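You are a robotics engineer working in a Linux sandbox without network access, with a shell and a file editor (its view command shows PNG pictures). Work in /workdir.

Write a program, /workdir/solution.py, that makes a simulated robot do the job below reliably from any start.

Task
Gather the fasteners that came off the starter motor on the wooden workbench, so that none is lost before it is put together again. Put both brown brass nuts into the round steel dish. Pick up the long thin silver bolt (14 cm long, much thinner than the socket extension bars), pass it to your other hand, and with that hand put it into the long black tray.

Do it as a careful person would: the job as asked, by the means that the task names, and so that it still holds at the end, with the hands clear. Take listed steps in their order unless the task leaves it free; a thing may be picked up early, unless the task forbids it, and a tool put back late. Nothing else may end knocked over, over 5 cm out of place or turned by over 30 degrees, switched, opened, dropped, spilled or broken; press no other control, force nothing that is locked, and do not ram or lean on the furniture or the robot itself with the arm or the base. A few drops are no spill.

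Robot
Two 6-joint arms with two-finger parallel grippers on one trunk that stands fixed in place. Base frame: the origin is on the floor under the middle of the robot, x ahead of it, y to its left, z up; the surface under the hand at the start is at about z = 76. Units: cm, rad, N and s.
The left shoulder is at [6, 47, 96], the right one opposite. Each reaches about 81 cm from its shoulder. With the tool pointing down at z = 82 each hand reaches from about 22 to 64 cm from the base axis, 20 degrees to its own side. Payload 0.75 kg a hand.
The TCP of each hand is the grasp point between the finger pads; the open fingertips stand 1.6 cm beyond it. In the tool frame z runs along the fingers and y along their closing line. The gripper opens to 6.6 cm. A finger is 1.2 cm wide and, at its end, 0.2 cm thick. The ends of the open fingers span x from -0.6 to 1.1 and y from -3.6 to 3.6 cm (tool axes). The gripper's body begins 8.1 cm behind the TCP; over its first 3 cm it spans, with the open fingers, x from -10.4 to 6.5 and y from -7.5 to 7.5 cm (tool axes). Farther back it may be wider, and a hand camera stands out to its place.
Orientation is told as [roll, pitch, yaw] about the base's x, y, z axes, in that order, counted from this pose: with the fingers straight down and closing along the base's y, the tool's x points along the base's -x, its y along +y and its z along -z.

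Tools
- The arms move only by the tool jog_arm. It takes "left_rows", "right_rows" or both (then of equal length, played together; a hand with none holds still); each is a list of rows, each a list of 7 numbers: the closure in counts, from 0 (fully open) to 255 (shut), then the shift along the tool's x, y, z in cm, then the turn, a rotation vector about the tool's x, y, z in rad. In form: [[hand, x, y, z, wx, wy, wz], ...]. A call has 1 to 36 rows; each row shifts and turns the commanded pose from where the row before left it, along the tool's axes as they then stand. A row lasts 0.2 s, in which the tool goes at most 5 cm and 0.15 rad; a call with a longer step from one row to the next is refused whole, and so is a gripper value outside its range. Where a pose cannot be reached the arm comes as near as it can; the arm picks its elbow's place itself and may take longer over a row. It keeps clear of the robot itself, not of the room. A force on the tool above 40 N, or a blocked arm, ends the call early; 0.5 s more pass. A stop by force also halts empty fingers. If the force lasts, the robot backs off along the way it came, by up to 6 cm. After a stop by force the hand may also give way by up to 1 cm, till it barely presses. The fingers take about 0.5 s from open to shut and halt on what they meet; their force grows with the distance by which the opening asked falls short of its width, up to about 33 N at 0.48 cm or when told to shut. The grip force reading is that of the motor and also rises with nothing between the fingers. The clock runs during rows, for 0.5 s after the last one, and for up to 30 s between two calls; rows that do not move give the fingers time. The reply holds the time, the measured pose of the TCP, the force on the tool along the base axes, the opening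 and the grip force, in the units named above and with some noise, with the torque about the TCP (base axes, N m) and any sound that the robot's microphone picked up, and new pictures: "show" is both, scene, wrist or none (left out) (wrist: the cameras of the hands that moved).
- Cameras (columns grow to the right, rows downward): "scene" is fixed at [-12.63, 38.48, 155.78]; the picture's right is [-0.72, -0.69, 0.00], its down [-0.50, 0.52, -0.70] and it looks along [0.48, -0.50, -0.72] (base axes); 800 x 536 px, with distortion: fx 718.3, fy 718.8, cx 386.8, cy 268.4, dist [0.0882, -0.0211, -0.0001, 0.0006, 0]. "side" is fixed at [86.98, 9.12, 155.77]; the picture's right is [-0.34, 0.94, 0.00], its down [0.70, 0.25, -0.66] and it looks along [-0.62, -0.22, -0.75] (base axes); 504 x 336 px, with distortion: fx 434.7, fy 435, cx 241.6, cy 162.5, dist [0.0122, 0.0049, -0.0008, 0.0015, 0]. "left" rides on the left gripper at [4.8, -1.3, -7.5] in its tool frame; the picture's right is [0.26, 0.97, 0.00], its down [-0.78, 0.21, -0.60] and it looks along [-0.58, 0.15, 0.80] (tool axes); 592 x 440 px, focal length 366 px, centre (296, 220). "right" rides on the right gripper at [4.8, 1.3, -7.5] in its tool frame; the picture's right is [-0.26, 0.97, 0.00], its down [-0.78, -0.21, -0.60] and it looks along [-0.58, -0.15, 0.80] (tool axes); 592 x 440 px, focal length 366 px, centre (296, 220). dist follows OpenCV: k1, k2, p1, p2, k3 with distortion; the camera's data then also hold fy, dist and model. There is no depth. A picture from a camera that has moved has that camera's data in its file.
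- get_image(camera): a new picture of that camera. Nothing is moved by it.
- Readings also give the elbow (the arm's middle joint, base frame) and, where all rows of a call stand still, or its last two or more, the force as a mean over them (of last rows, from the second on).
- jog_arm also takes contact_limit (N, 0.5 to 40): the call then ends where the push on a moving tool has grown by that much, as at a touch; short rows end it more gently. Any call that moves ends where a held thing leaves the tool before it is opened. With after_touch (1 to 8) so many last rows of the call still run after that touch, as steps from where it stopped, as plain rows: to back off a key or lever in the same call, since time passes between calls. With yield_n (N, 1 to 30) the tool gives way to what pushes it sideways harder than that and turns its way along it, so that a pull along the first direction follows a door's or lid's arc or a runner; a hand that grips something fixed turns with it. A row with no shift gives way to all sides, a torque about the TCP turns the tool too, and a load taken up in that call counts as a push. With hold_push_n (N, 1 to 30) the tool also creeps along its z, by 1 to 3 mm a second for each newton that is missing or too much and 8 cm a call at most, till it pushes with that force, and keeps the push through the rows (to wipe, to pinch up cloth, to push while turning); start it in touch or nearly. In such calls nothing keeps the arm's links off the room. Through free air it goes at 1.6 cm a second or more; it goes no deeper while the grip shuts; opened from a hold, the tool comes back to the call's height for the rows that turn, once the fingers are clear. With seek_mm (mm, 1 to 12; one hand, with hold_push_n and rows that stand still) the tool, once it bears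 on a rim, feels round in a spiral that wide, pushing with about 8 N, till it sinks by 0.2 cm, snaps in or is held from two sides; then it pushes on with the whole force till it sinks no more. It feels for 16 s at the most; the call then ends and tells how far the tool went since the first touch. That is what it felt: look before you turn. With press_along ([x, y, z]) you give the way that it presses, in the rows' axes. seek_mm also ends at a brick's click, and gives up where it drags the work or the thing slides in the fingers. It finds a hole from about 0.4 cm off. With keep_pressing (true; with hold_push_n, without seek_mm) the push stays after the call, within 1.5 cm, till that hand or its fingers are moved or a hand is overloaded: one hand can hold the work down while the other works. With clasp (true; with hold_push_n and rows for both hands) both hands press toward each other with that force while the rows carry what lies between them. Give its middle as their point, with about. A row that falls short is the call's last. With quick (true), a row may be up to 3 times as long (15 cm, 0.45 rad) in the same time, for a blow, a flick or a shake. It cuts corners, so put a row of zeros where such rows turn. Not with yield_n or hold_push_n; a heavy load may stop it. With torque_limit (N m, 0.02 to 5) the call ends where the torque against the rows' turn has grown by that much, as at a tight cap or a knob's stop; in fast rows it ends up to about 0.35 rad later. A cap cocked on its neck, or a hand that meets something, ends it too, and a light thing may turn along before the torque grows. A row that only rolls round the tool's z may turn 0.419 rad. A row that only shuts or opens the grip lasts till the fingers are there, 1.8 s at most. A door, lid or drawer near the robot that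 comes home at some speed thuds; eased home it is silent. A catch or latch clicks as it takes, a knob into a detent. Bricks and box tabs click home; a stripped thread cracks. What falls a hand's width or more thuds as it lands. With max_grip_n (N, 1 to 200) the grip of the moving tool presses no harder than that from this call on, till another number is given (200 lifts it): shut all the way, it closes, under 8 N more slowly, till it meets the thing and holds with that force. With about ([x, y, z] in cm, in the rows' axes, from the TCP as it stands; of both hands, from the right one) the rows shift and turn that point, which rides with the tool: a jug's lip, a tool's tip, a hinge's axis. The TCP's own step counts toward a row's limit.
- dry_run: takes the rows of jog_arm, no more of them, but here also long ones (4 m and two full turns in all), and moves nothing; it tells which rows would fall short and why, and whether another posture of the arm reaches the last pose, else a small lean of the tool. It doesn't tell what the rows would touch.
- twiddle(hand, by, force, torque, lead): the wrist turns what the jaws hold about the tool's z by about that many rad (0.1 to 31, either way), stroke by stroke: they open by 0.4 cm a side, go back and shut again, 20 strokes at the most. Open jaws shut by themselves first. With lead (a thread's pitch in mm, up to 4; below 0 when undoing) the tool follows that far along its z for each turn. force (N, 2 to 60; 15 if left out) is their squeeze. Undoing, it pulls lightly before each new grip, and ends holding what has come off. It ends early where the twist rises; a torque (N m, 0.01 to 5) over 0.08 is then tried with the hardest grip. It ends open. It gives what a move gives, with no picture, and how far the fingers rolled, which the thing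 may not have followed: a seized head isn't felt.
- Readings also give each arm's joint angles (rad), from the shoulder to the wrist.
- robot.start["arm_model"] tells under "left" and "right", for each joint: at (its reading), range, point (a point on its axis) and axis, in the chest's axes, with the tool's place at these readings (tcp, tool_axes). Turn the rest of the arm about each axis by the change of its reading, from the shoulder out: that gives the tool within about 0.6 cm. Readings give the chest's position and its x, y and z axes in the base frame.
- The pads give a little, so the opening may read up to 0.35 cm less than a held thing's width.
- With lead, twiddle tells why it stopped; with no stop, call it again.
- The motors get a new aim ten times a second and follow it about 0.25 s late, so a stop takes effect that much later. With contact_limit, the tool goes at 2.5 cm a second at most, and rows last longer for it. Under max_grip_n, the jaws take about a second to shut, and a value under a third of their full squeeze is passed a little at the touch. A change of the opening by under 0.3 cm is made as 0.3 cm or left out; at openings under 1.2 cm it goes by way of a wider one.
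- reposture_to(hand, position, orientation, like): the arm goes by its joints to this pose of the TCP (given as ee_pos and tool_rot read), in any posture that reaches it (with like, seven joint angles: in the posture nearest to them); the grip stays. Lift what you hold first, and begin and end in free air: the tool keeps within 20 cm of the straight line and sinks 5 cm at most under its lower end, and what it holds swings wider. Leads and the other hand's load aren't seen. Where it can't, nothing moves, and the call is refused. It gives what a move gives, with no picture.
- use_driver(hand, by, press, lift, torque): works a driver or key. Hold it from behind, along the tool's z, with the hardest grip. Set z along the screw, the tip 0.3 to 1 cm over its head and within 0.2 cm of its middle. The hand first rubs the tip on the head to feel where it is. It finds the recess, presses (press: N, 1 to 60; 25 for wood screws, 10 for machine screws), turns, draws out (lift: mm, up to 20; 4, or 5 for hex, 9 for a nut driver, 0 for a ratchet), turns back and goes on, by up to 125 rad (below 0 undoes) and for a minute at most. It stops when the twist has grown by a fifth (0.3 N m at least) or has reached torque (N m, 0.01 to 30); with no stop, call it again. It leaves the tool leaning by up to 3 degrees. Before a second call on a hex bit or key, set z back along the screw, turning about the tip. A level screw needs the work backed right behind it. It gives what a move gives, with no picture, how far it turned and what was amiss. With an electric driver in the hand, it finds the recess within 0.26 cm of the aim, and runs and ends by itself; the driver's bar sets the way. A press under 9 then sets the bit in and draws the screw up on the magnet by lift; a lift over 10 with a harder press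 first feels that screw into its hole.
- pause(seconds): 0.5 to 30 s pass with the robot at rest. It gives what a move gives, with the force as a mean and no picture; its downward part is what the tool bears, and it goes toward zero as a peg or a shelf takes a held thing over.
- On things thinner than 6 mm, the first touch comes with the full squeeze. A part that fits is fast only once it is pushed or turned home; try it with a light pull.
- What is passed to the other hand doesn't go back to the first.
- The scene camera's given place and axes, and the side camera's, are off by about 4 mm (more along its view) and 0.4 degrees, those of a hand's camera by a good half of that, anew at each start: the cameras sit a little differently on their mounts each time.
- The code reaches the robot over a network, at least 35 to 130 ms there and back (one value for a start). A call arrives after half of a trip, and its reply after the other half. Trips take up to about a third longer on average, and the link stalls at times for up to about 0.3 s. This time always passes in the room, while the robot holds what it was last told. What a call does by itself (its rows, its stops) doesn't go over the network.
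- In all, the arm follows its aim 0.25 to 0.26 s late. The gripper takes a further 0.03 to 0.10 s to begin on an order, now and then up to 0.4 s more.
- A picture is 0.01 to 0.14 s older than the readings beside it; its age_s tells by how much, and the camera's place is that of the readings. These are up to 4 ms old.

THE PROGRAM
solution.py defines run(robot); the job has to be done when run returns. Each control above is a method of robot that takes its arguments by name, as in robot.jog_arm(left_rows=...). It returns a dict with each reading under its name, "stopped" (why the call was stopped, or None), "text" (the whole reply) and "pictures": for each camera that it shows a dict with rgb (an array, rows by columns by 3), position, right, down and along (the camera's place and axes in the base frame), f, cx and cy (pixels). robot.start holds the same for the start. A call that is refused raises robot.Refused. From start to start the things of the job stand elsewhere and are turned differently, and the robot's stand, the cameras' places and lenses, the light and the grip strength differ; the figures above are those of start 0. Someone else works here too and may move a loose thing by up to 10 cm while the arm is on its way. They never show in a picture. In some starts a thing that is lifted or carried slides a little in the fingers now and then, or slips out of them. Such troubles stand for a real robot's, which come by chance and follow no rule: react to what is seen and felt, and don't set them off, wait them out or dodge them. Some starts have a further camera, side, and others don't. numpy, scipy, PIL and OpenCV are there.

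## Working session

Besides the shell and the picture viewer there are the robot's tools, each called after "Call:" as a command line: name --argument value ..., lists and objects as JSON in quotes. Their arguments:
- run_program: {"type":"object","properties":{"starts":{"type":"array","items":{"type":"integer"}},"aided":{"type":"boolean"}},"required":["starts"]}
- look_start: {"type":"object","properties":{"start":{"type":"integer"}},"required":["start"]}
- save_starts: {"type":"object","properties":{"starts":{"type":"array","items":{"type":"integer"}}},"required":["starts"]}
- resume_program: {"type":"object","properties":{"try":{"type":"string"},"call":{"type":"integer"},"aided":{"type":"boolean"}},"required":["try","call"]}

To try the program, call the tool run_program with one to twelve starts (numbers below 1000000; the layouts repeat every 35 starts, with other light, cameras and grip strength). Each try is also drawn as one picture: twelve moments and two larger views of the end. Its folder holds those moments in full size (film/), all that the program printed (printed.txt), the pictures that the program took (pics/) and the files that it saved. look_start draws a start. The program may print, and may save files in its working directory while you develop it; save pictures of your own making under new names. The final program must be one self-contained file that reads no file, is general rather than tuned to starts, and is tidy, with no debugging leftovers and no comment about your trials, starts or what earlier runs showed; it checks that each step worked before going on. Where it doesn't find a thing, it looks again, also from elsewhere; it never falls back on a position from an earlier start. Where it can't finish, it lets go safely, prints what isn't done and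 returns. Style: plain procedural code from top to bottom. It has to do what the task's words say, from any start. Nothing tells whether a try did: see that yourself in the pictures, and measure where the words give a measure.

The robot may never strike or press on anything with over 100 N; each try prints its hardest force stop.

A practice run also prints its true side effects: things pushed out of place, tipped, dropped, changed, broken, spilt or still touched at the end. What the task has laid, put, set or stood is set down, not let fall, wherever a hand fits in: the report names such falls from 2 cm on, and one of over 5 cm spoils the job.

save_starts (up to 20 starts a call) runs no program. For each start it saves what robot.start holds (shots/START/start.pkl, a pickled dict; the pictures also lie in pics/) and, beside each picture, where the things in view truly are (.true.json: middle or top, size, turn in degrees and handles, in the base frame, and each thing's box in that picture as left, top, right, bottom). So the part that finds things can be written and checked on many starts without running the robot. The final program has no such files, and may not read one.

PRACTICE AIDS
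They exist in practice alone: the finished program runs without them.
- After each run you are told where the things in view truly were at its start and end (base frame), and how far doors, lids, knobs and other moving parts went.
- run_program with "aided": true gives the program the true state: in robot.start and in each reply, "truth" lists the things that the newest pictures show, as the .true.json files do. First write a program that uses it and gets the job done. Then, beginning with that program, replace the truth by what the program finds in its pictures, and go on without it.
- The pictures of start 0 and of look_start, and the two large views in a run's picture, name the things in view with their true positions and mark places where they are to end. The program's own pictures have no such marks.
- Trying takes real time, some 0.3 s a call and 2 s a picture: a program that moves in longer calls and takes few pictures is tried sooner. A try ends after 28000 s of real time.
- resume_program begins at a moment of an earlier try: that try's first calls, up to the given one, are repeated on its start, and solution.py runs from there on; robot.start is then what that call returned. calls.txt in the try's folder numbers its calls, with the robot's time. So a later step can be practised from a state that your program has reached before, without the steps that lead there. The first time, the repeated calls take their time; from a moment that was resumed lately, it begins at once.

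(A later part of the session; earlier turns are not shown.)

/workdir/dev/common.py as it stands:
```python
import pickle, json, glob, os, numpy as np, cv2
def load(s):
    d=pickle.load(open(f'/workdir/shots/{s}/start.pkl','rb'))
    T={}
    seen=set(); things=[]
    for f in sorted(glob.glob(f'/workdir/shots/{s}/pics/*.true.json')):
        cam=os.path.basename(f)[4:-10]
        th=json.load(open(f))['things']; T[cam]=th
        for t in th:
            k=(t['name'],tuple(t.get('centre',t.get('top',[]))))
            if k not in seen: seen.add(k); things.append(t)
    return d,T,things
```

View /workdir/dev/m_scene0.png

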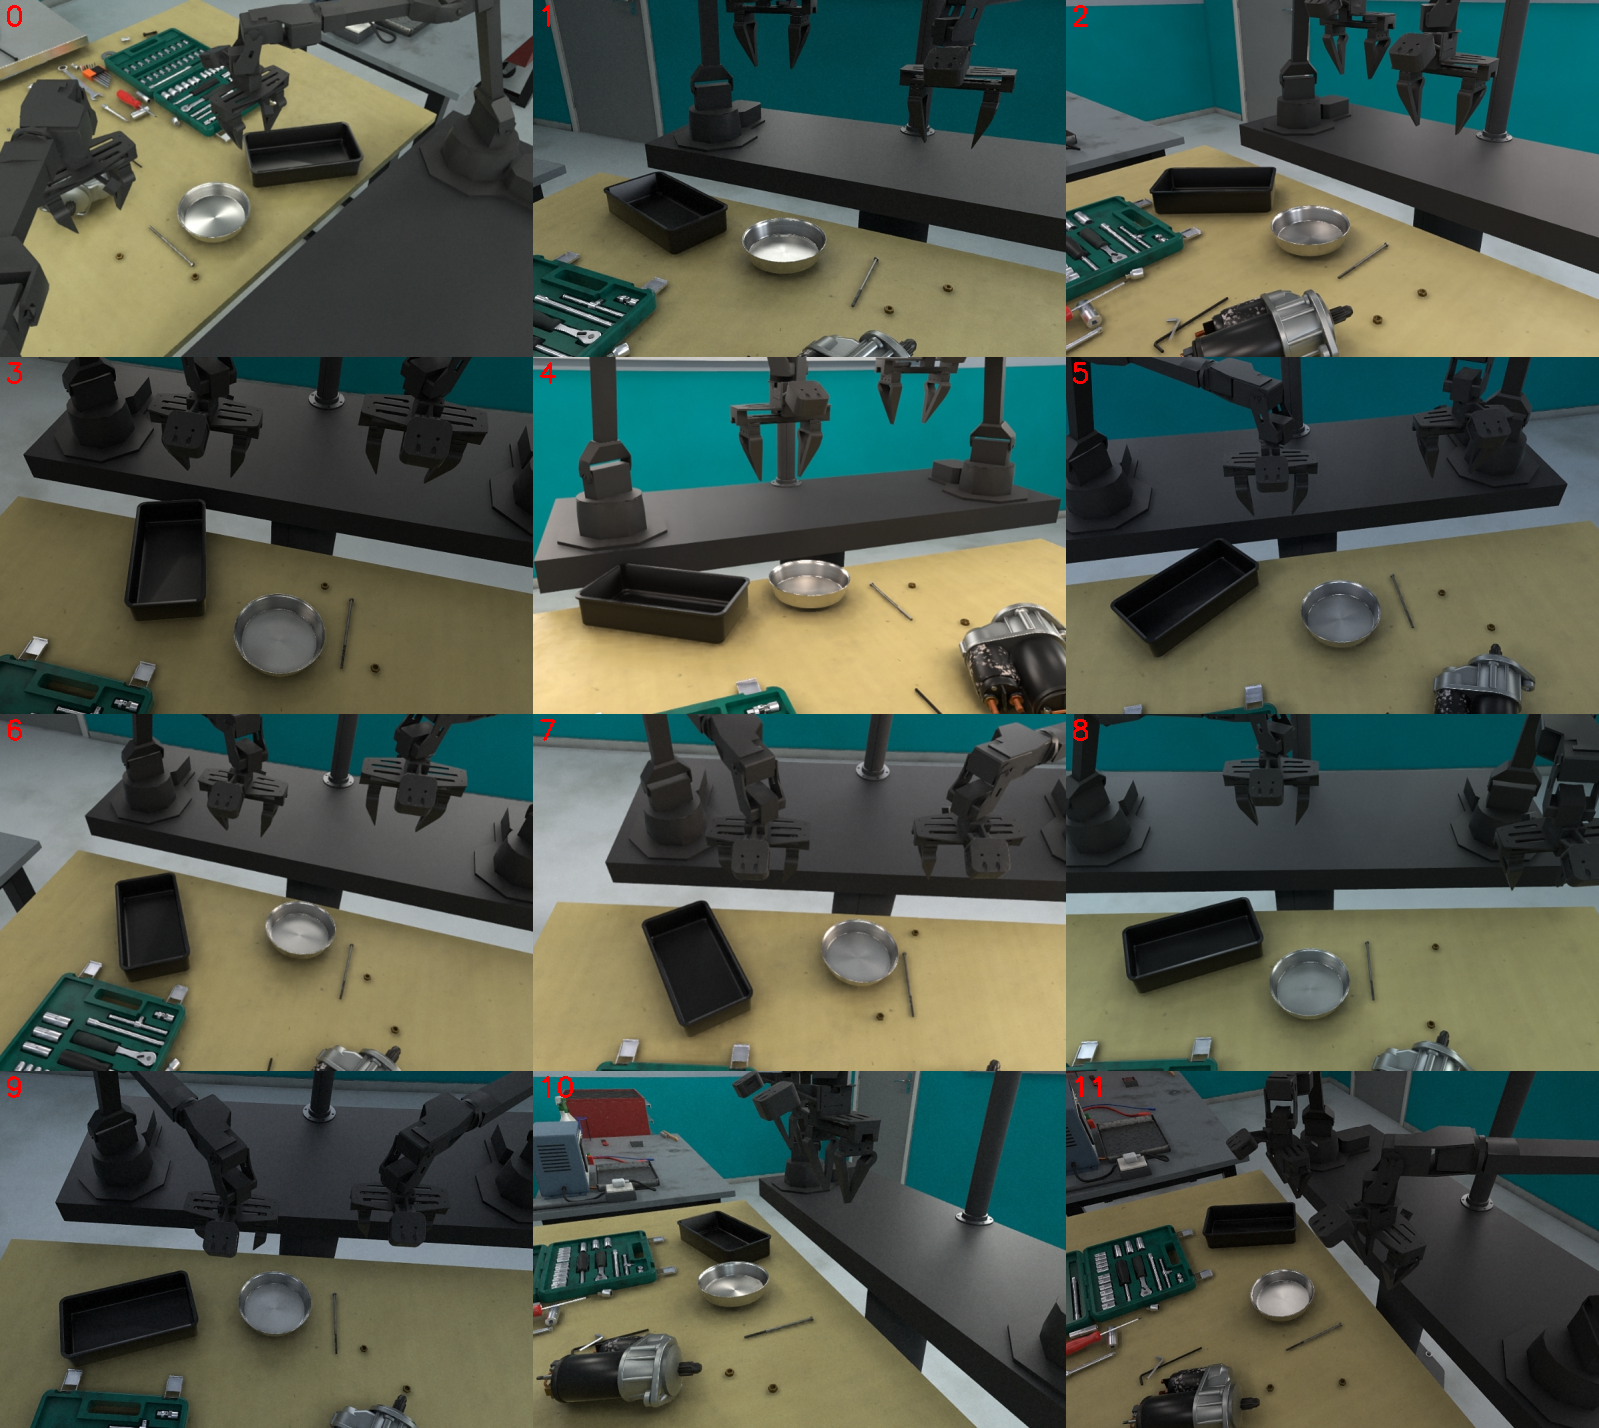

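View /workdir/dev/m_scene1.png

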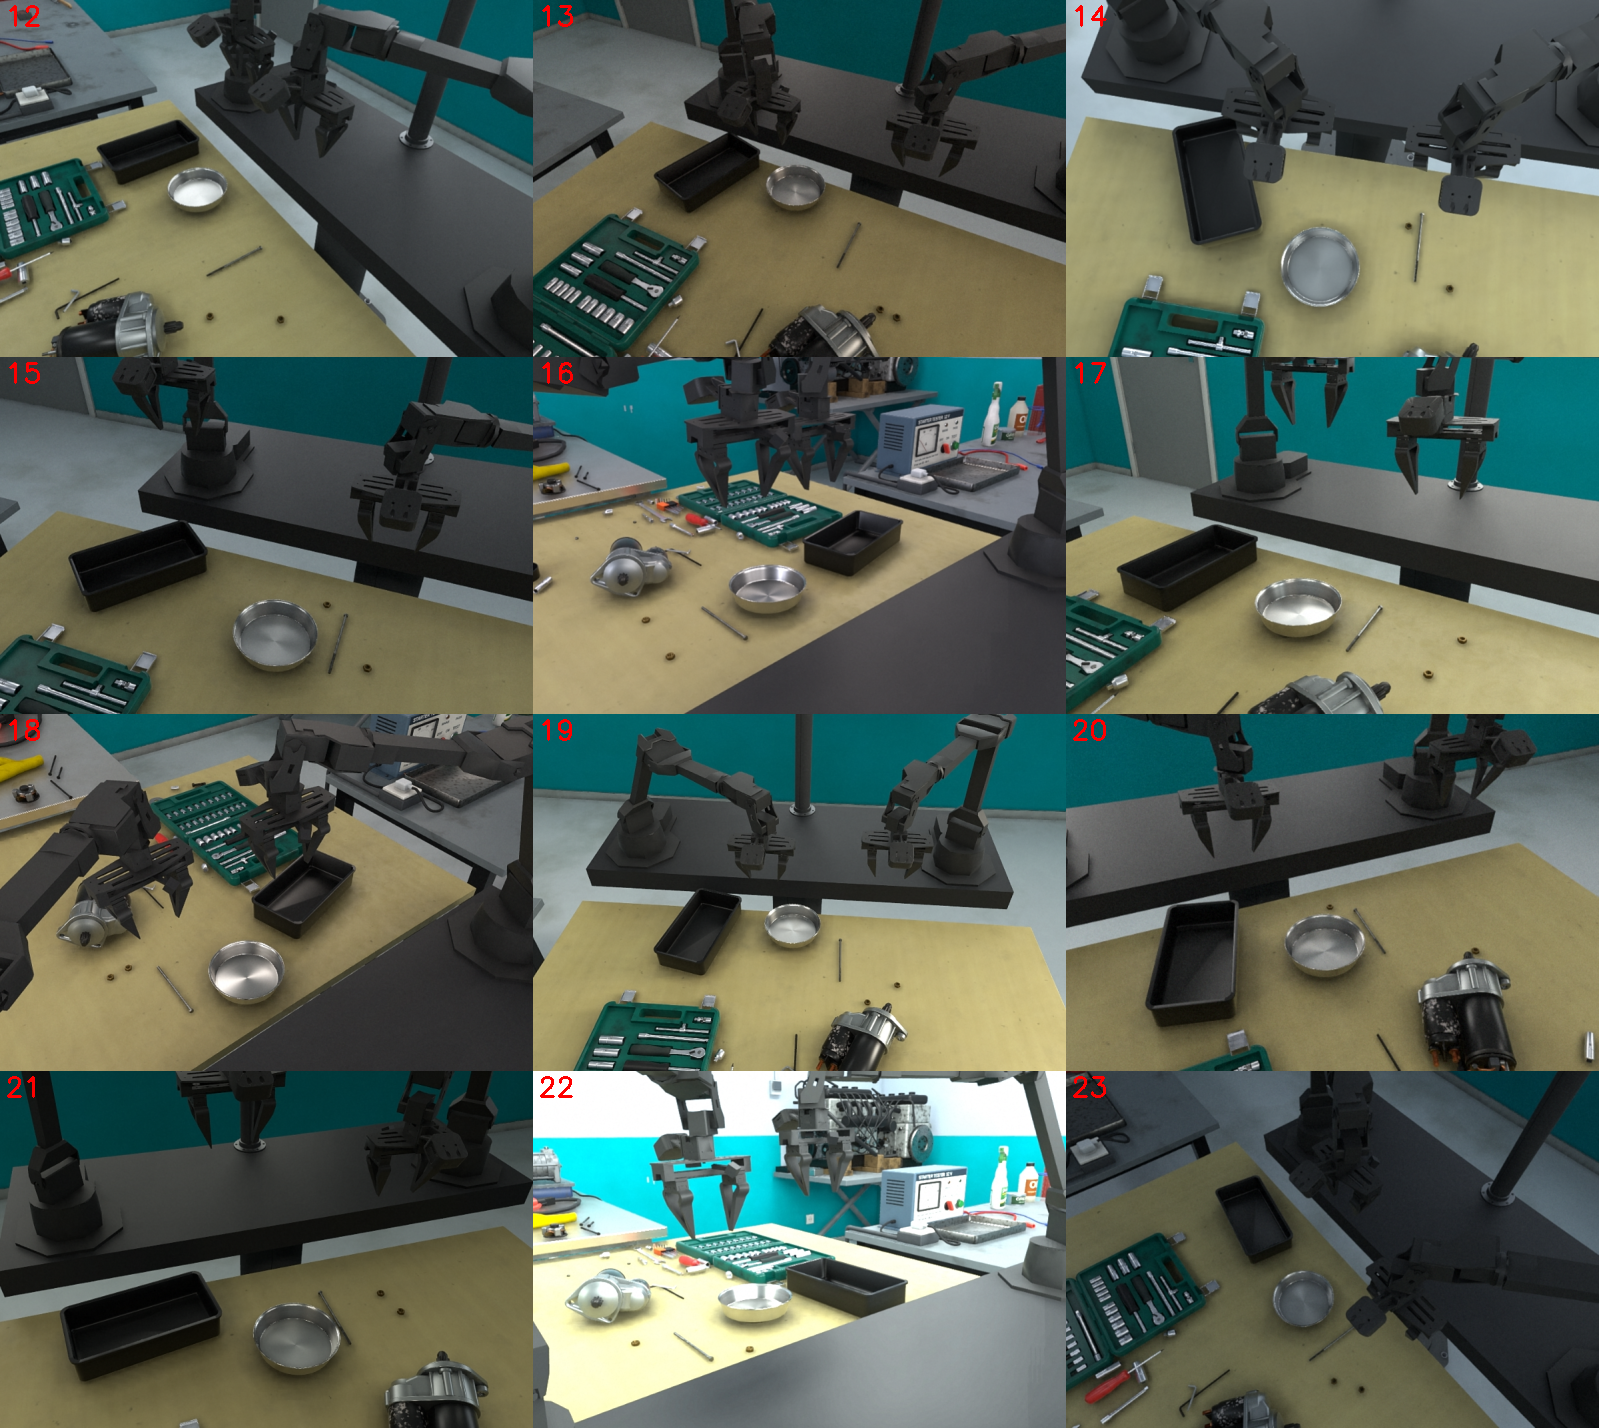

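```bash
cd /workdir; python3 - <<'E'
import sys; sys.path.insert(0,'/workdir/dev')
from common import *
ims=[]
for s in [1,4,9,13,16,22,23,24,30,32,33,34]:
    d,T,th=load(s); im=cv2.resize(d['pictures']['left']['rgb'][:,:,::-1],(444,330),interpolation=cv2.INTER_AREA).copy()
    cv2.putText(im,str(s),(5,25),0,0.9,(0,0,255),2); ims.append(im)
cv2.imwrite(f'dev/m_left.png',np.vstack([np.hstack(ims[i*3:i*3+3]) for i in range(4)]))
for s in range(35):
    d,T,th=load(s)
    p=d['pictures']
    print(s,p['left']['f'],p['left']['rgb'].shape,p['right']['f'],'dist' in p['left'],p['side']['position'],p['side']['f'], d['chest position'], d['arm_model']['left']['point'][1])
E
```

```text
0 366.3 (440, 592, 3) 366.3 False [ 86.98   9.12 155.77] 434.7 [0.02, 0.01, 95.99] [6.0, 47.0, 0.0]
1 366.3 (440, 592, 3) 366.3 False [ 56.61  62.57 124.17] 412.8 [0.03, 0.01, 96.0] [6.0, 47.0, 0.0]
2 366.3 (440, 592, 3) 366.3 False [ 34.22  68.11 121.72] 417.0 [-0.01, -0.02, 95.99] [6.0, 47.0, 0.0]
3 366.3 (440, 592, 3) 366.3 False [ 26.32  73.11 114.49] 435.3 [0.01, 0.0, 96.01] [6.0, 47.0, 0.0]
4 366.3 (440, 592, 3) 366.3 False [ 87.56  11.3  148.13] 378.6 [-0.0, -0.02, 95.97] [6.0, 47.0, 0.0]
5 366.3 (440, 592, 3) 366.3 False [ 62.2   56.77 148.74] 327.1 [-0.01, 0.01, 96.0] [6.0, 47.0, 0.0]
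6 366.3 (440, 592, 3) 366.3 False [ 78.96 104.88 121.61] 461.3 [-0.0, -0.01, 95.99] [6.0, 47.0, 0.0]
7 366.3 (440, 592, 3) 366.3 False [ 12.68 -34.25 180.1 ] 461.3 [0.0, -0.02, 96.0] [6.0, 47.0, 0.0]
8 366.3 (440, 592, 3) 366.3 False [-16.17  45.01 153.65] 461.3 [0.0, -0.01, 96.0] [6.0, 47.0, 0.0]
9 366.3 (440, 592, 3) 366.3 False [ 27.01 -15.29 183.64] 442.4 [-0.0, 0.0, 96.0] [6.0, 47.0, 0.0]
10 366.3 (440, 592, 3) 366.3 False [ 81.76  13.35 164.42] 404.4 [-0.01, 0.01, 96.01] [6.0, 47.0, 0.0]
11 366.3 (440, 592, 3) 366.3 False [ 84.05  -7.27 165.2 ] 461.3 [-0.0, 0.0, 96.01] [6.0, 47.0, 0.0]
12 366.3 (440, 592, 3) 366.3 False [106.17 -18.03 147.37] 461.3 [0.01, 0.0, 95.98] [6.0, 47.0, 0.0]
13 366.3 (440, 592, 3) 366.3 False [ 58.23  65.34 122.06] 380.0 [-0.01, -0.01, 95.99] [6.0, 47.0, 0.0]
14 366.3 (440, 592, 3) 366.3 False [ 55.96  66.1  122.77] 383.2 [0.0, -0.01, 96.0] [6.0, 47.0, 0.0]
15 366.3 (440, 592, 3) 366.3 False [  9.92 -40.86 180.28] 461.3 [-0.0, -0.01, 96.0] [6.0, 47.0, 0.0]
16 366.3 (440, 592, 3) 366.3 False [ 56.67  55.67 139.32] 372.0 [0.0, -0.01, 96.01] [6.0, 47.0, 0.0]
17 366.3 (440, 592, 3) 366.3 False [ 98.76   9.04 194.46] 461.3 [0.01, -0.03, 96.01] [6.0, 47.0, 0.0]
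18 366.3 (440, 592, 3) 366.3 False [ 96.34  -7.53 152.76] 442.0 [-0.0, -0.01, 95.99] [6.0, 47.0, 0.0]
19 366.3 (440, 592, 3) 366.3 False [ 76.61  56.11 136.1 ] 363.5 [0.01, -0.0, 96.0] [6.0, 47.0, 0.0]
20 366.3 (440, 592, 3) 366.3 False [-17.86  39.79 155.76] 461.3 [-0.01, 0.01, 95.99] [6.0, 47.0, 0.0]
21 366.3 (440, 592, 3) 366.3 False [ 75.51  41.44 133.96] 402.2 [0.01, -0.01, 96.02] [6.0, 47.0, 0.0]
22 366.3 (440, 592, 3) 366.3 False [ 23.73  77.36 113.84] 459.5 [0.01, 0.0, 95.99] [6.0, 47.0, 0.0]
23 366.3 (440, 592, 3) 366.3 False [111.17  -9.78 124.42] 461.3 [-0.01, 0.0, 95.99] [6.0, 47.0, 0.0]
24 366.3 (440, 592, 3) 366.3 False [ 92.66  29.34 182.3 ] 461.3 [-0.0, 0.0, 96.0] [6.0, 47.0, 0.0]
25 366.3 (440, 592, 3) 366.3 False [ 85.73 -11.97 168.76] 461.3 [-0.01, 0.0, 95.99] [6.0, 47.0, 0.0]
26 366.3 (440, 592, 3) 366.3 False [119.99 -23.28 108.47] 450.2 [-0.01, 0.0, 96.01] [6.0, 47.0, 0.0]
27 366.3 (440, 592, 3) 366.3 False [ 15.82  76.31 119.86] 458.0 [-0.01, -0.0, 96.0] [6.0, 47.0, 0.0]
28 366.3 (440, 592, 3) 366.3 False [105.41  55.57 159.42] 461.3 [-0.02, -0.01, 95.99] [6.0, 47.0, 0.0]
29 366.3 (440, 592, 3) 366.3 False [ 85.16  -6.53 166.08] 461.3 [-0.0, -0.0, 96.0] [6.0, 47.0, 0.0]
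30 366.3 (440, 592, 3) 366.3 False [ 86.77 -26.67 153.19] 372.9 [0.0, 0.0, 96.0] [6.0, 47.0, 0.0]
31 366.3 (440, 592, 3) 366.3 False [ 62.51  65.18 146.11] 361.0 [0.01, 0.01, 96.02] [6.0, 47.0, 0.0]
32 366.3 (440, 592, 3) 366.3 False [ 91.25  14.   158.14] 461.3 [0.02, 0.0, 96.0] [6.0, 47.0, 0.0]
33 366.3 (440, 592, 3) 366.3 False [-19.18  38.54 144.32] 461.3 [0.01, -0.01, 95.99] [6.0, 47.0, 0.0]
34 366.3 (440, 592, 3) 366.3 False [ 88.51 -42.27 150.57] 357.1 [0.01, -0.0, 96.0] [6.0, 47.0, 0.0]
```

View /workdir/dev/m_scene2.png

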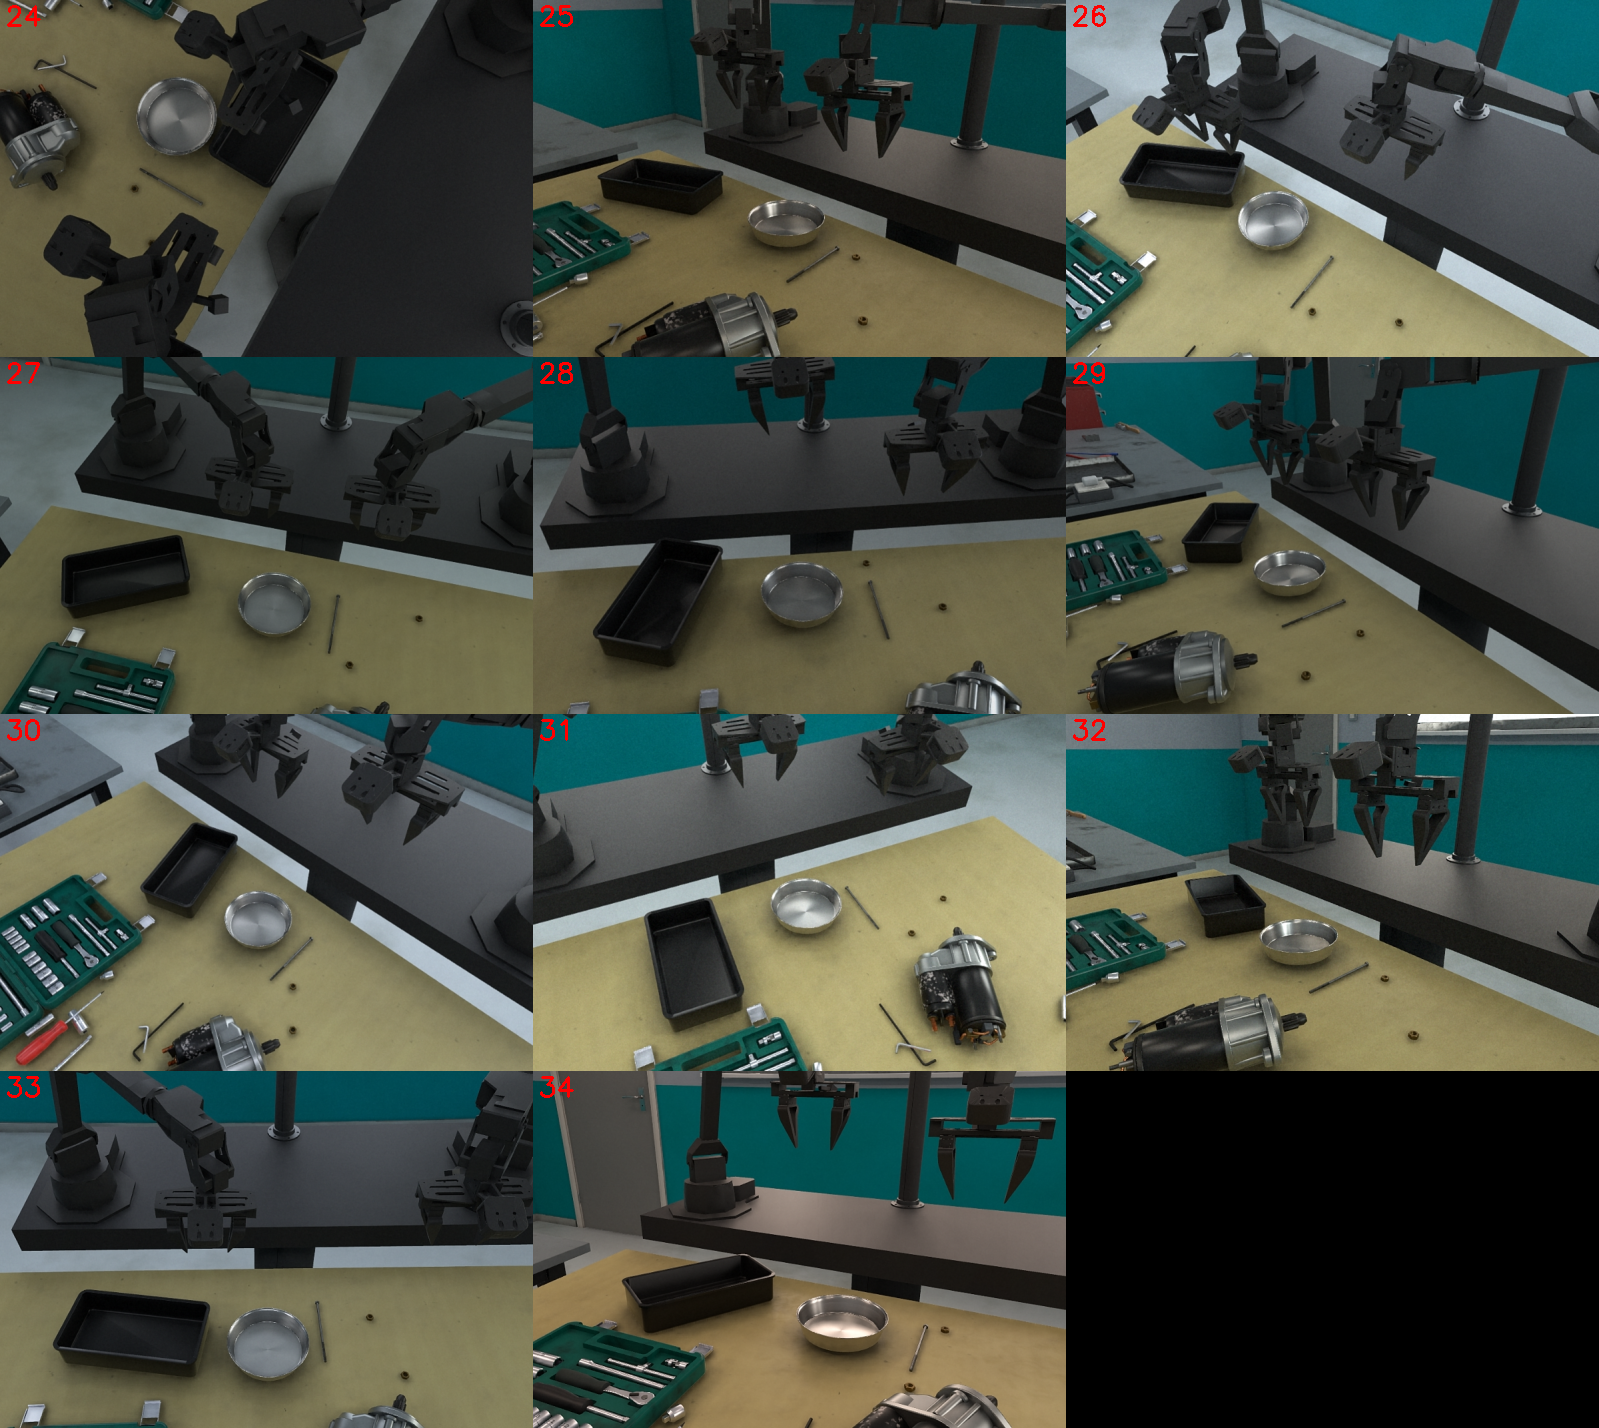

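View /workdir/dev/m_left.png

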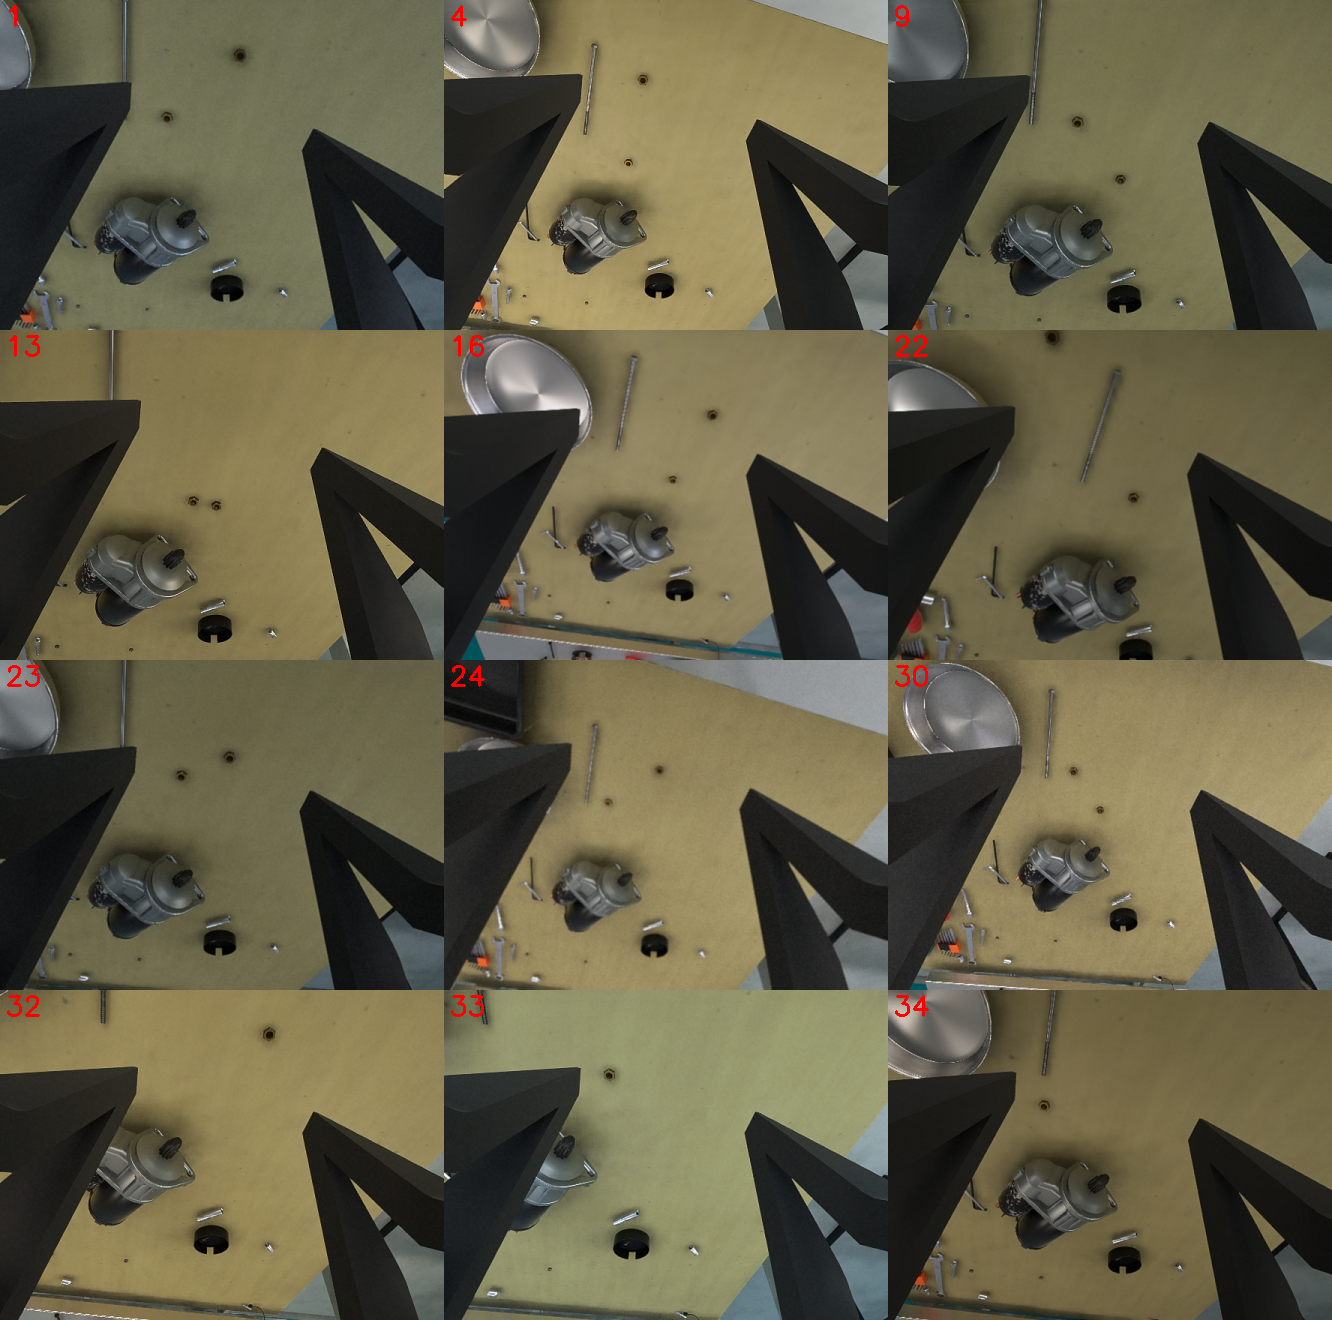

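```bash
cd /workdir; python3 - <<'E'
import sys; sys.path.insert(0,'/workdir/dev')
from common import *
SL=np.array([6,47.]);SR=np.array([6,-47.])
def dd(c): c=np.array(c[:2]); return f"L{np.linalg.norm(c-SL):.0f}/R{np.linalg.norm(c-SR):.0f}"
names={}
for s in range(35):
    d,T,th=load(s)
    g=lambda n:[t for t in th if t['name']==n]
    dish=np.array(g('steel parts dish')[0]['centre']); bolt=np.array(g('5 mm through bolt')[0]['centre'])
    nuts=[np.array(t['centre']) for t in g('terminal nut')]
    pin=g('pinion')
    def db(p): return np.hypot(max(abs(p[0]-bolt[0])-7,0),p[1]-bolt[1])
    print(s,'dish',dd(dish),'nuts',[dd(n) for n in nuts],'bolt',dd(bolt),'tray',[dd(t['centre']) for t in g('parts tray')],'| nut-dish',[round(np.linalg.norm(n[:2]-dish[:2])-7.4,1).item() for n in nuts],'nut-bolt',[round(db(n),1).item() for n in nuts],'bolt-dish',round(db(dish)-7.4,1),'nut-pin',[round(np.linalg.norm(n[:2]-np.array(pin[0]['centre'][:2])),1).item() for n in nuts] if pin else '')
    for t in th: names.setdefault(t['name'],[]).append(s)
print({k:len(v) for k,v in names.items()})
E
```

```text
0 dish L58/R56 nuts ['L44/R63', 'L49/R76'] bolt L51/R66 tray ['L81/R36'] | nut-dish [6.8, 13.0] nut-bolt [2.6, 8.6] bolt-dish 3.2 nut-pin [28.7, 13.1]
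1 dish L67/R49 nuts ['L43/R70', 'L55/R69'] bolt L55/R61 tray ['L92/R32'] | nut-dish [20.8, 14.2] nut-bolt [12.6, 5.3] bolt-dish 8.0 nut-pin [22.2, 13.5]
2 dish L65/R53 nuts ['L46/R72', 'L55/R76'] bolt L55/R61 tray ['L90/R39'] | nut-dish [16.5, 16.7] nut-bolt [12.4, 11.5] bolt-dish 4.1 nut-pin [17.5, 7.5]
3 dish L59/R64 nuts ['L46/R61', 'L48/R77'] bolt L47/R70 tray ['L73/R38'] | nut-dish [7.7, 8.8] nut-bolt [5.5, 5.3] bolt-dish 3.5 nut-pin [30.9, 13.4]
4 dish L67/R43 nuts ['L60/R70', 'L51/R61'] bolt L59/R57 tray ['L90/R27'] | nut-dish [19.8, 13.2] nut-bolt [8.6, 7.2] bolt-dish 5.8 nut-pin [7.9, 22.4]
5 dish L60/R61 nuts ['L47/R87', 'L41/R77'] bolt L47/R70 tray ['L79/R33'] | nut-dish [21.1, 14.9] nut-bolt [14.7, 8.6] bolt-dish 6.0 nut-pin [9.9, 18.7]
6 dish L53/R57 nuts ['L45/R74', 'L50/R84'] bolt L47/R70 tray ['L84/R41'] | nut-dish [9.3, 19.7] nut-bolt [4.3, 11.2] bolt-dish 4.0 nut-pin [18.8, 7.9]
7 dish L60/R51 nuts ['L46/R58', 'L64/R61'] bolt L55/R61 tray ['L91/R35'] | nut-dish [7.3, 5.2] nut-bolt [6.1, 6.0] bolt-dish 2.2 nut-pin [31.4, 19.2]
8 dish L60/R63 nuts ['L34/R80', 'L52/R85'] bolt L47/R70 tray ['L74/R39'] | nut-dish [20.9, 15.7] nut-bolt [14.2, 11.2] bolt-dish 4.6 nut-pin [24.2, 5.9]
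9 dish L64/R50 nuts ['L56/R79', 'L54/R69'] bolt L55/R61 tray ['L93/R39'] | nut-dish [22.3, 12.3] nut-bolt [14.3, 5.5] bolt-dish 5.4 nut-pin [5.9, 13.4]
10 dish L62/R60 nuts ['L52/R83', 'L45/R85'] bolt L47/R70 tray ['L80/R41'] | nut-dish [16.6, 21.5] nut-bolt [9.1, 13.7] bolt-dish 7.7 nut-pin [6.7, 12.1]
11 dish L58/R60 nuts ['L40/R81', 'L54/R82'] bolt L47/R70 tray ['L81/R38'] | nut-dish [17.4, 14.5] nut-bolt [12.2, 8.9] bolt-dish 5.1 nut-pin [18.2, 6.1]
12 dish L73/R42 nuts ['L43/R76', 'L56/R75'] bolt L55/R61 tray [] | nut-dish [32.5, 27.1] nut-bolt [16.8, 9.6] bolt-dish 15.6 nut-pin [19.8, 7.5]
13 dish L66/R41 nuts ['L56/R77', 'L54/R80'] bolt L55/R61 tray ['L90/R32'] | nut-dish [28.4, 31.2] nut-bolt [12.2, 15.3] bolt-dish 10.9 nut-pin [6.3, 7.6]
14 dish L66/R59 nuts ['L46/R66', 'L49/R79'] bolt L47/R70 tray ['L80/R34'] | nut-dish [12.6, 18.0] nut-bolt [2.4, 6.7] bolt-dish 11.3 nut-pin [25.3, 11.6]
15 dish L74/R49 nuts ['L63/R45', 'L60/R60'] bolt L63/R53 tray ['L101/R30'] | nut-dish [7.1, 9.2] nut-bolt [4.3, 5.9] bolt-dish 3.3 nut-pin [30.1, 15.0]
16 dish L64/R53 nuts ['L44/R70', 'L55/R75'] bolt L55/R61 tray ['L92/R40'] | nut-dish [15.8, 15.6] nut-bolt [11.9, 10.4] bolt-dish 3.7 nut-pin [20.8, 8.1]
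17 dish L70/R51 nuts ['L44/R68', 'L53/R71'] bolt L59/R57 tray ['L93/R35'] | nut-dish [20.3, 17.1] nut-bolt [15.3, 13.0] bolt-dish 3.9 nut-pin [23.5, 12.6]
18 dish L57/R51 nuts ['L53/R79', 'L55/R75'] bolt L51/R66 tray ['L86/R43'] | nut-dish [20.3, 17.5] nut-bolt [9.5, 6.0] bolt-dish 5.3 nut-pin [8.1, 9.3]
19 dish L53/R54 nuts ['L45/R85', 'L54/R82'] bolt L47/R70 tray ['L76/R38'] | nut-dish [23.6, 21.4] nut-bolt [13.9, 8.6] bolt-dish 5.7 nut-pin [12.0, 6.5]
20 dish L58/R62 nuts ['L45/R61', 'L50/R90'] bolt L47/R70 tray ['L74/R42'] | nut-dish [7.1, 21.6] nut-bolt [5.5, 17.4] bolt-dish 3.6 nut-pin [31.7, 8.5]
21 dish L70/R53 nuts ['L47/R65', 'L50/R69'] bolt L59/R57 tray ['L87/R30'] | nut-dish [15.8, 15.6] nut-bolt [11.7, 12.9] bolt-dish 2.5 nut-pin [21.7, 16.2]
22 dish L63/R59 nuts ['L48/R60', 'L49/R80'] bolt L47/R70 tray ['L79/R42'] | nut-dish [8.7, 16.7] nut-bolt [6.9, 7.2] bolt-dish 9.4 nut-pin [31.0, 11.3]
23 dish L65/R51 nuts ['L47/R72', 'L53/R70'] bolt L55/R61 tray ['L90/R32'] | nut-dish [17.3, 12.9] nut-bolt [12.2, 7.1] bolt-dish 5.0 nut-pin [17.0, 13.3]
24 dish L67/R62 nuts ['L56/R75', 'L45/R76'] bolt L54/R68 tray ['L66/R45'] | nut-dish [8.4, 16.9] nut-bolt [3.8, 11.1] bolt-dish 4.6 nut-pin [13.8, 20.7]
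25 dish L66/R46 nuts ['L52/R57', 'L53/R73'] bolt L59/R57 tray ['L99/R35'] | nut-dish [7.9, 20.5] nut-bolt [4.2, 14.7] bolt-dish 3.5 nut-pin [25.6, 12.6]
26 dish L73/R39 nuts ['L47/R67', 'L63/R60'] bolt L63/R53 tray ['L98/R30'] | nut-dish [25.8, 14.2] nut-bolt [18.3, 3.8] bolt-dish 7.3 nut-pin [22.3, 14.3]
27 dish L61/R55 nuts ['L35/R78', 'L54/R74'] bolt L51/R66 tray ['L90/R37'] | nut-dish [22.8, 11.3] nut-bolt [16.9, 4.5] bolt-dish 5.3 nut-pin [24.8, 11.3]
28 dish L65/R49 nuts ['L48/R56', 'L47/R72'] bolt L55/R61 tray ['L87/R32'] | nut-dish [10.2, 18.8] nut-bolt [5.4, 11.9] bolt-dish 6.7 nut-pin [32.0, 17.6]
29 dish L68/R47 nuts ['L49/R63', 'L56/R73'] bolt L59/R57 tray ['L94/R36'] | nut-dish [14.2, 19.9] nut-bolt [9.5, 13.0] bolt-dish 4.6 nut-pin [21.5, 8.8]
30 dish L55/R60 nuts ['L51/R85', 'L48/R76'] bolt L47/R70 tray ['L74/R43'] | nut-dish [17.3, 9.1] nut-bolt [11.2, 4.4] bolt-dish 3.6 nut-pin [6.4, 14.4]
31 dish L55/R58 nuts ['L42/R88', 'L53/R80'] bolt L47/R70 tray ['L79/R42'] | nut-dish [24.0, 15.1] nut-bolt [18.1, 6.8] bolt-dish 4.9 nut-pin [15.6, 8.6]
32 dish L56/R59 nuts ['L40/R87', 'L40/R72'] bolt L47/R70 tray ['L80/R40'] | nut-dish [22.9, 10.7] nut-bolt [18.1, 5.4] bolt-dish 4.6 nut-pin [17.1, 24.2]
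33 dish L66/R56 nuts ['L45/R69', 'L53/R78'] bolt L55/R61 tray ['L86/R39'] | nut-dish [14.7, 17.6] nut-bolt [10.1, 14.2] bolt-dish 3.2 nut-pin [21.2, 9.2]
34 dish L58/R60 nuts ['L40/R69', 'L56/R76'] bolt L47/R70 tray ['L81/R40'] | nut-dish [10.6, 8.6] nut-bolt [3.1, 4.1] bolt-dish 5.0 nut-pin [26.4, 11.7]
{'terminal nut': 70, 'steel parts dish': 35, '5 mm through bolt': 35, 'black tray': 34, 'parts tray': 34, 'pinion': 35, 'left case latch': 32, 'swivel adapter': 24, 'swivel block': 22, "swivel adapter's drive": 22, 'starter motor': 29, 'tee bar head': 20, 'sliding tee bar': 20, 'drive adapter': 13, 'long extension bar': 18, 'right case latch': 8, 'black hex key': 3, '8 mm deep socket': 1, 'ratchet reversing lever': 1, 'pinion shaft': 1}
```

```bash
cd /workdir; cat > solution.py <<'E'
import numpy as np, pickle
from scipy.spatial.transform import Rotation as Rot
D=np.diag([-1.,1,-1])
def rot(rpy): return Rot.from_euler('xyz',rpy).as_matrix()@D
def run(robot):
    s=robot.start
    print([k for k in s])
    cmd={h:[np.array(s[h+'_ee_pos']),rot(s[h+'_tool_rot'])] for h in('left','right')}
    def rep(tag,r,h='left'):
        p=np.array(r[h+'_ee_pos']); R=rot(r[h+'_tool_rot'])
        print(tag,'t',r['time_s'],'pos',p,'err',np.round(p-cmd[h][0],2),'roterr',np.round(np.degrees(Rot.from_matrix(R@cmd[h][1].T).as_rotvec()),2),'F',r[h+'_wrist_force'],'w',r[h+'_gripper_width'],r[h+'_grip_force'],r['stopped'])
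    def go(p,R=None,g=0,h='left',step=3.0,hold=0,**kw):
        p0,R0=cmd[h]; p=np.array(p,float); R=R0 if R is None else R
        w=Rot.from_matrix(R0.T@R).as_rotvec()
        n=int(max(1,np.ceil(np.linalg.norm(p-p0)/step),np.ceil(np.linalg.norm(w)/0.12)))
        rows=[];Rc=R0
        for i in range(n):
            rows.append([g]+list(Rc.T@(p-p0)/n)+list(w/n)); Rc=Rc@Rot.from_rotvec(w/n).as_matrix()
        rows+=[[g,0,0,0,0,0,0]]*hold
        r=robot.jog_arm(**{h+'_rows':[[float(v) for v in x] for x in rows]},**kw); cmd[h]=[p,R]
        return r
    for i in range(3): rep('zero',go(cmd['left'][0]))
    r=go([38,25,92],D); rep('move',r); print(r['text']); print([k for k in r])
    for i in range(2): rep('zero',go(cmd['left'][0]))
    for ax in range(3):
        for sg in (1,-1):
            for i in range(5):
                d=np.zeros(3); d[ax]=0.2*sg
                rep(f'step{ax}{sg}',go(cmd['left'][0]+d))
    r=go([45.2,17.6,86],D,show='both'); rep('over',r)
    for g in (64,128,160,192,220,255,128):
        r=go(cmd['left'][0],g=g,hold=3,show='wrist'); rep(f'g{g}',r)
    r=go([40,25,81],D,g=128,show='both'); rep('low',r)
    for i in range(18):
        r=go(cmd['left'][0]+[0,0,-0.3],g=128); rep('down',r)
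    r=go(cmd['left'][0],g=128,hold=3,show='both'); rep('hold',r); print(r['text'])
    for i in range(8):
        r=go(cmd['left'][0]+[0,0,0.3],g=128); rep('up',r)
    r=go([40,25,81],D,g=128); rep('low',r)
    r=go([40,25,75],D,g=128,step=0.3,contact_limit=3); rep('contact',r); print(r['text'])
    for i in range(2): rep('zero',go(cmd['left'][0],g=128))
    r=go(cmd['left'][0]+[0,0,5],D,g=128); rep('up5',r)
    print(robot.dry_run(left_rows=[[0,0,-40,0,0,0,0]]))
    print([a for a in dir(robot) if not a.startswith('_')])
E
```

```text
(no output)
```

Call:
run_program --starts '[0]' --aided true

```text
start 0: the program ran to its end; ended at 74 s after 78 calls; force stops 0; side effects: none; picture: runs/003_start0/film.png
truly, at the start (base frame, cm): terminal nut middle [30.8, 10.4, 76.3], turned 6.0 degrees; steel parts dish middle [38.3, -1.6, 78.1], turned -174.0 degrees; terminal nut middle [45.2, 17.6, 76.3], turned -121.0 degrees; 5 mm through bolt middle [40.0, 9.0, 76.3], turned -90.0 degrees; black tray top [36.7, -27.5, 76.4], turned -126.0 degrees; parts tray middle [36.7, -27.5, 78.8], turned -126.0 degrees; pinion middle [58.2, 18.9, 81.4], turned to 0.0 degrees (shut 0.0, open 360.0); left case latch middle [55.8, -21.7, 76.5], turned to 0.0 degrees (shut -90.0, open 0.0); swivel adapter middle [62.0, -20.6, 78.0], turned -180.0 degrees; swivel block middle [62.0, -21.5, 78.0], turned to -0.0 degrees (shut -40.0, open 40.0); swivel adapter's drive middle [62.0, -22.5, 78.0], turned to 0.0 degrees (shut -40.0, open 40.0); starter motor middle [67.7, 12.6, 79.6], turned -117.0 degrees; tee bar head middle [64.5, -25.4, 77.9], slid to -0.0 (shut -4.9, open 4.9); sliding tee bar middle [64.8, -25.4, 78.0], turned 180.0 degrees; drive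 adapter middle [69.7, -16.5, 76.9], turned -112.0 degrees; long extension bar middle [66.8, -26.8, 78.0], turned 0.0 degrees
truly, at the end (base frame, cm): terminal nut middle [30.8, 10.4, 76.3], turned 6.0 degrees; steel parts dish middle [38.3, -1.6, 78.1], turned -174.0 degrees; terminal nut middle [45.2, 17.6, 76.3], turned -121.0 degrees; 5 mm through bolt middle [40.0, 9.0, 76.3], turned -90.0 degrees; black tray top [36.7, -27.5, 76.4], turned -126.0 degrees; parts tray middle [36.7, -27.5, 78.8], turned -126.0 degrees; starter motor middle [67.7, 12.6, 79.6], turned -117.0 degrees; left case latch middle [55.8, -21.7, 76.5], turned to 0.0 degrees (shut -90.0, open 0.0); swivel adapter middle [62.0, -20.6, 78.0], turned -180.0 degrees; swivel block middle [62.0, -21.5, 78.0], turned to -0.0 degrees (shut -40.0, open 40.0); swivel adapter's drive middle [62.0, -22.5, 78.0], turned to 0.0 degrees (shut -40.0, open 40.0); 8 mm deep socket middle [76.0, 28.4, 76.6], turned 43.0 degrees; tee bar head middle [64.5, -25.4, 77.9], slid to -0.0 (shut -4.9, open 4.9); black hex key middle [69.0, 0.7, 76.2], turned 2.0 degrees; sliding tee bar middle [64.8, -25.4, 78.0], turned 180.0 degrees; small hex key middle [72.5, -0.6, 76.6], turned -134.0 degrees
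truly, parts that move: pinion turns from 0 (shut) to 360 (open) degrees: 0 at the start, 0 to 0 on the way, 0 at the end; left case latch turns from -90 (shut) to 0 (open) degrees: 0 at the start, 0 to 0 on the way, 0 at the end; swivel block turns from -40 (shut) to 40 (open) degrees: -0 at the start, -0 to -0 on the way, -0 at the end; swivel adapter's drive turns from -40 (shut) to 40 (open) degrees: 0 at the start, 0 to 0 on the way, 0 at the end; tee bar head slides from -49 (shut) to 49 (open) mm: -0 at the start, -0 to -0 on the way, -0 at the end
'row 1 (row 1: the arm is stretched; short by 12.9 cm and 0.0 rad; no clear posture reaches the last pose from here)', 'truth': [{'name': 'terminal nut', 'centre': [30.8, 10.4, 76.3], 'size': [1.5, 1.3, 0.6], 'yaw': 6.0, 'tilt': 0, 'foot_top_z': [76.0, 76.6]}, {'name': 'steel parts dish', 'centre': [38.3, -1.6, 78.1], 'size': [15.0, 14.6, 4.2], 'yaw': -174.0, 'tilt': 0, 'foot_top_z': [76.0, 80.2]}, {'name': 'terminal nut', 'centre': [45.2, 17.6, 76.3], 'size': [1.5, 1.3, 0.6], 'yaw': -121.0, 'tilt': 0, 'foot_top_z': [76.0, 76.6]}, {'name': '5 mm through bolt', 'centre': [40.0, 9.0, 76.3], 'size': [0.9, 0.8, 14.0], 'yaw': -90.0, 'tilt': 91, 'foot_top_z': [75.8, 76.8]}, {'name': 'black tray', 'top': [36.7, -27.5, 76.4], 'size': [24.4, 12.4], 'yaw': -126.0}, {'name': 'pinion', 'centre': [58.2, 18.9, 81.4], 'moves': 'turns', 'axis': [0.9, -0.43, -0.11], 'pivot': [58.5, 18.8, 81.3], 'now': 0.0, 'shut_open': [0.0, 360.0]}, {'name': 'parts tray', 'centre': [36.7, -27.5, 78.8], 'size': [25.0, 13.0, 5.6], 'yaw': -126.0, 'tilt': 0, 'foot_top_z': [76.0, 81.6]}, {'name': 'starter motor', 'centre': [67.7, 12.6, 79.6], 'size': [15.2, 8.9, 19.6], 'yaw': -117.0, 'tilt': 96, 'foot_top_z': [72.7, 86.5]}, {'name': 'left case latch', 'centre':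 [55.8, -21.7, 76.5], 'handles': [[54.8, -21.7, 76.6]], 'moves': 'turns', 'axis': [0.0, -1.0, 0.0], 'pivot': [58.4, -21.7, 76.6], 'now': 0.0, 'shut_open': [-90.0, 0.0]}, {'name': 'swivel adapter', 'centre': [62.0, -20.6, 78.0], 'size': [1.3, 1.3, 1.8], 'yaw': -180.0, 'tilt': 91, 'foot_top_z': [77.3, 78.8]}, {'name': 'swivel block', 'centre': [62.0, -21.5, 78.0], 'moves': 'turns', 'axis': [-0.99, 0.0, -0.12], 'pivot': [62.0, -21.2, 78.0], 'now': -0.0, 'shut_open': [-40.0, 40.0]}, {'name': "swivel adapter's drive", 'centre': [62.0, -22.5, 78.0], 'moves': 'turns', 'axis': [0.12, 0.01, -0.99], 'pivot': [62.0, -21.7, 78.0], 'now': 0.0, 'shut_open': [-40.0, 40.0]}, {'name': '8 mm deep socket', 'centre': [76.0, 28.4, 76.6], 'size': [1.3, 1.3, 5.0], 'yaw': 43.0, 'tilt': 90, 'foot_top_z': [75.9, 77.3]}, {'name': 'tee bar head', 'centre': [64.5, -25.4, 77.9], 'moves': 'slides', 'axis': [0.0, 1.0, 0.0], 'now': -0.0, 'shut_open': [-4.9, 4.9]}, {'name': 'black hex key', 'centre': [69.0, 0.7, 76.2], 'size': [12.7, 2.4, 0.5], 'yaw': 2.0, 'tilt': 0, 'foot_top_z': [76.0, 76.5]}, {'name': 'sliding tee bar', 'centre': [64.8, -25.4, 78.0], 'size': [0.7, 0.7, 11.6], 'yaw': 180.0, 'tilt': 90, 'foot_top_z': [77.6, 78.4]}], 'pictures': {}}
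['Refused', 'start']
```

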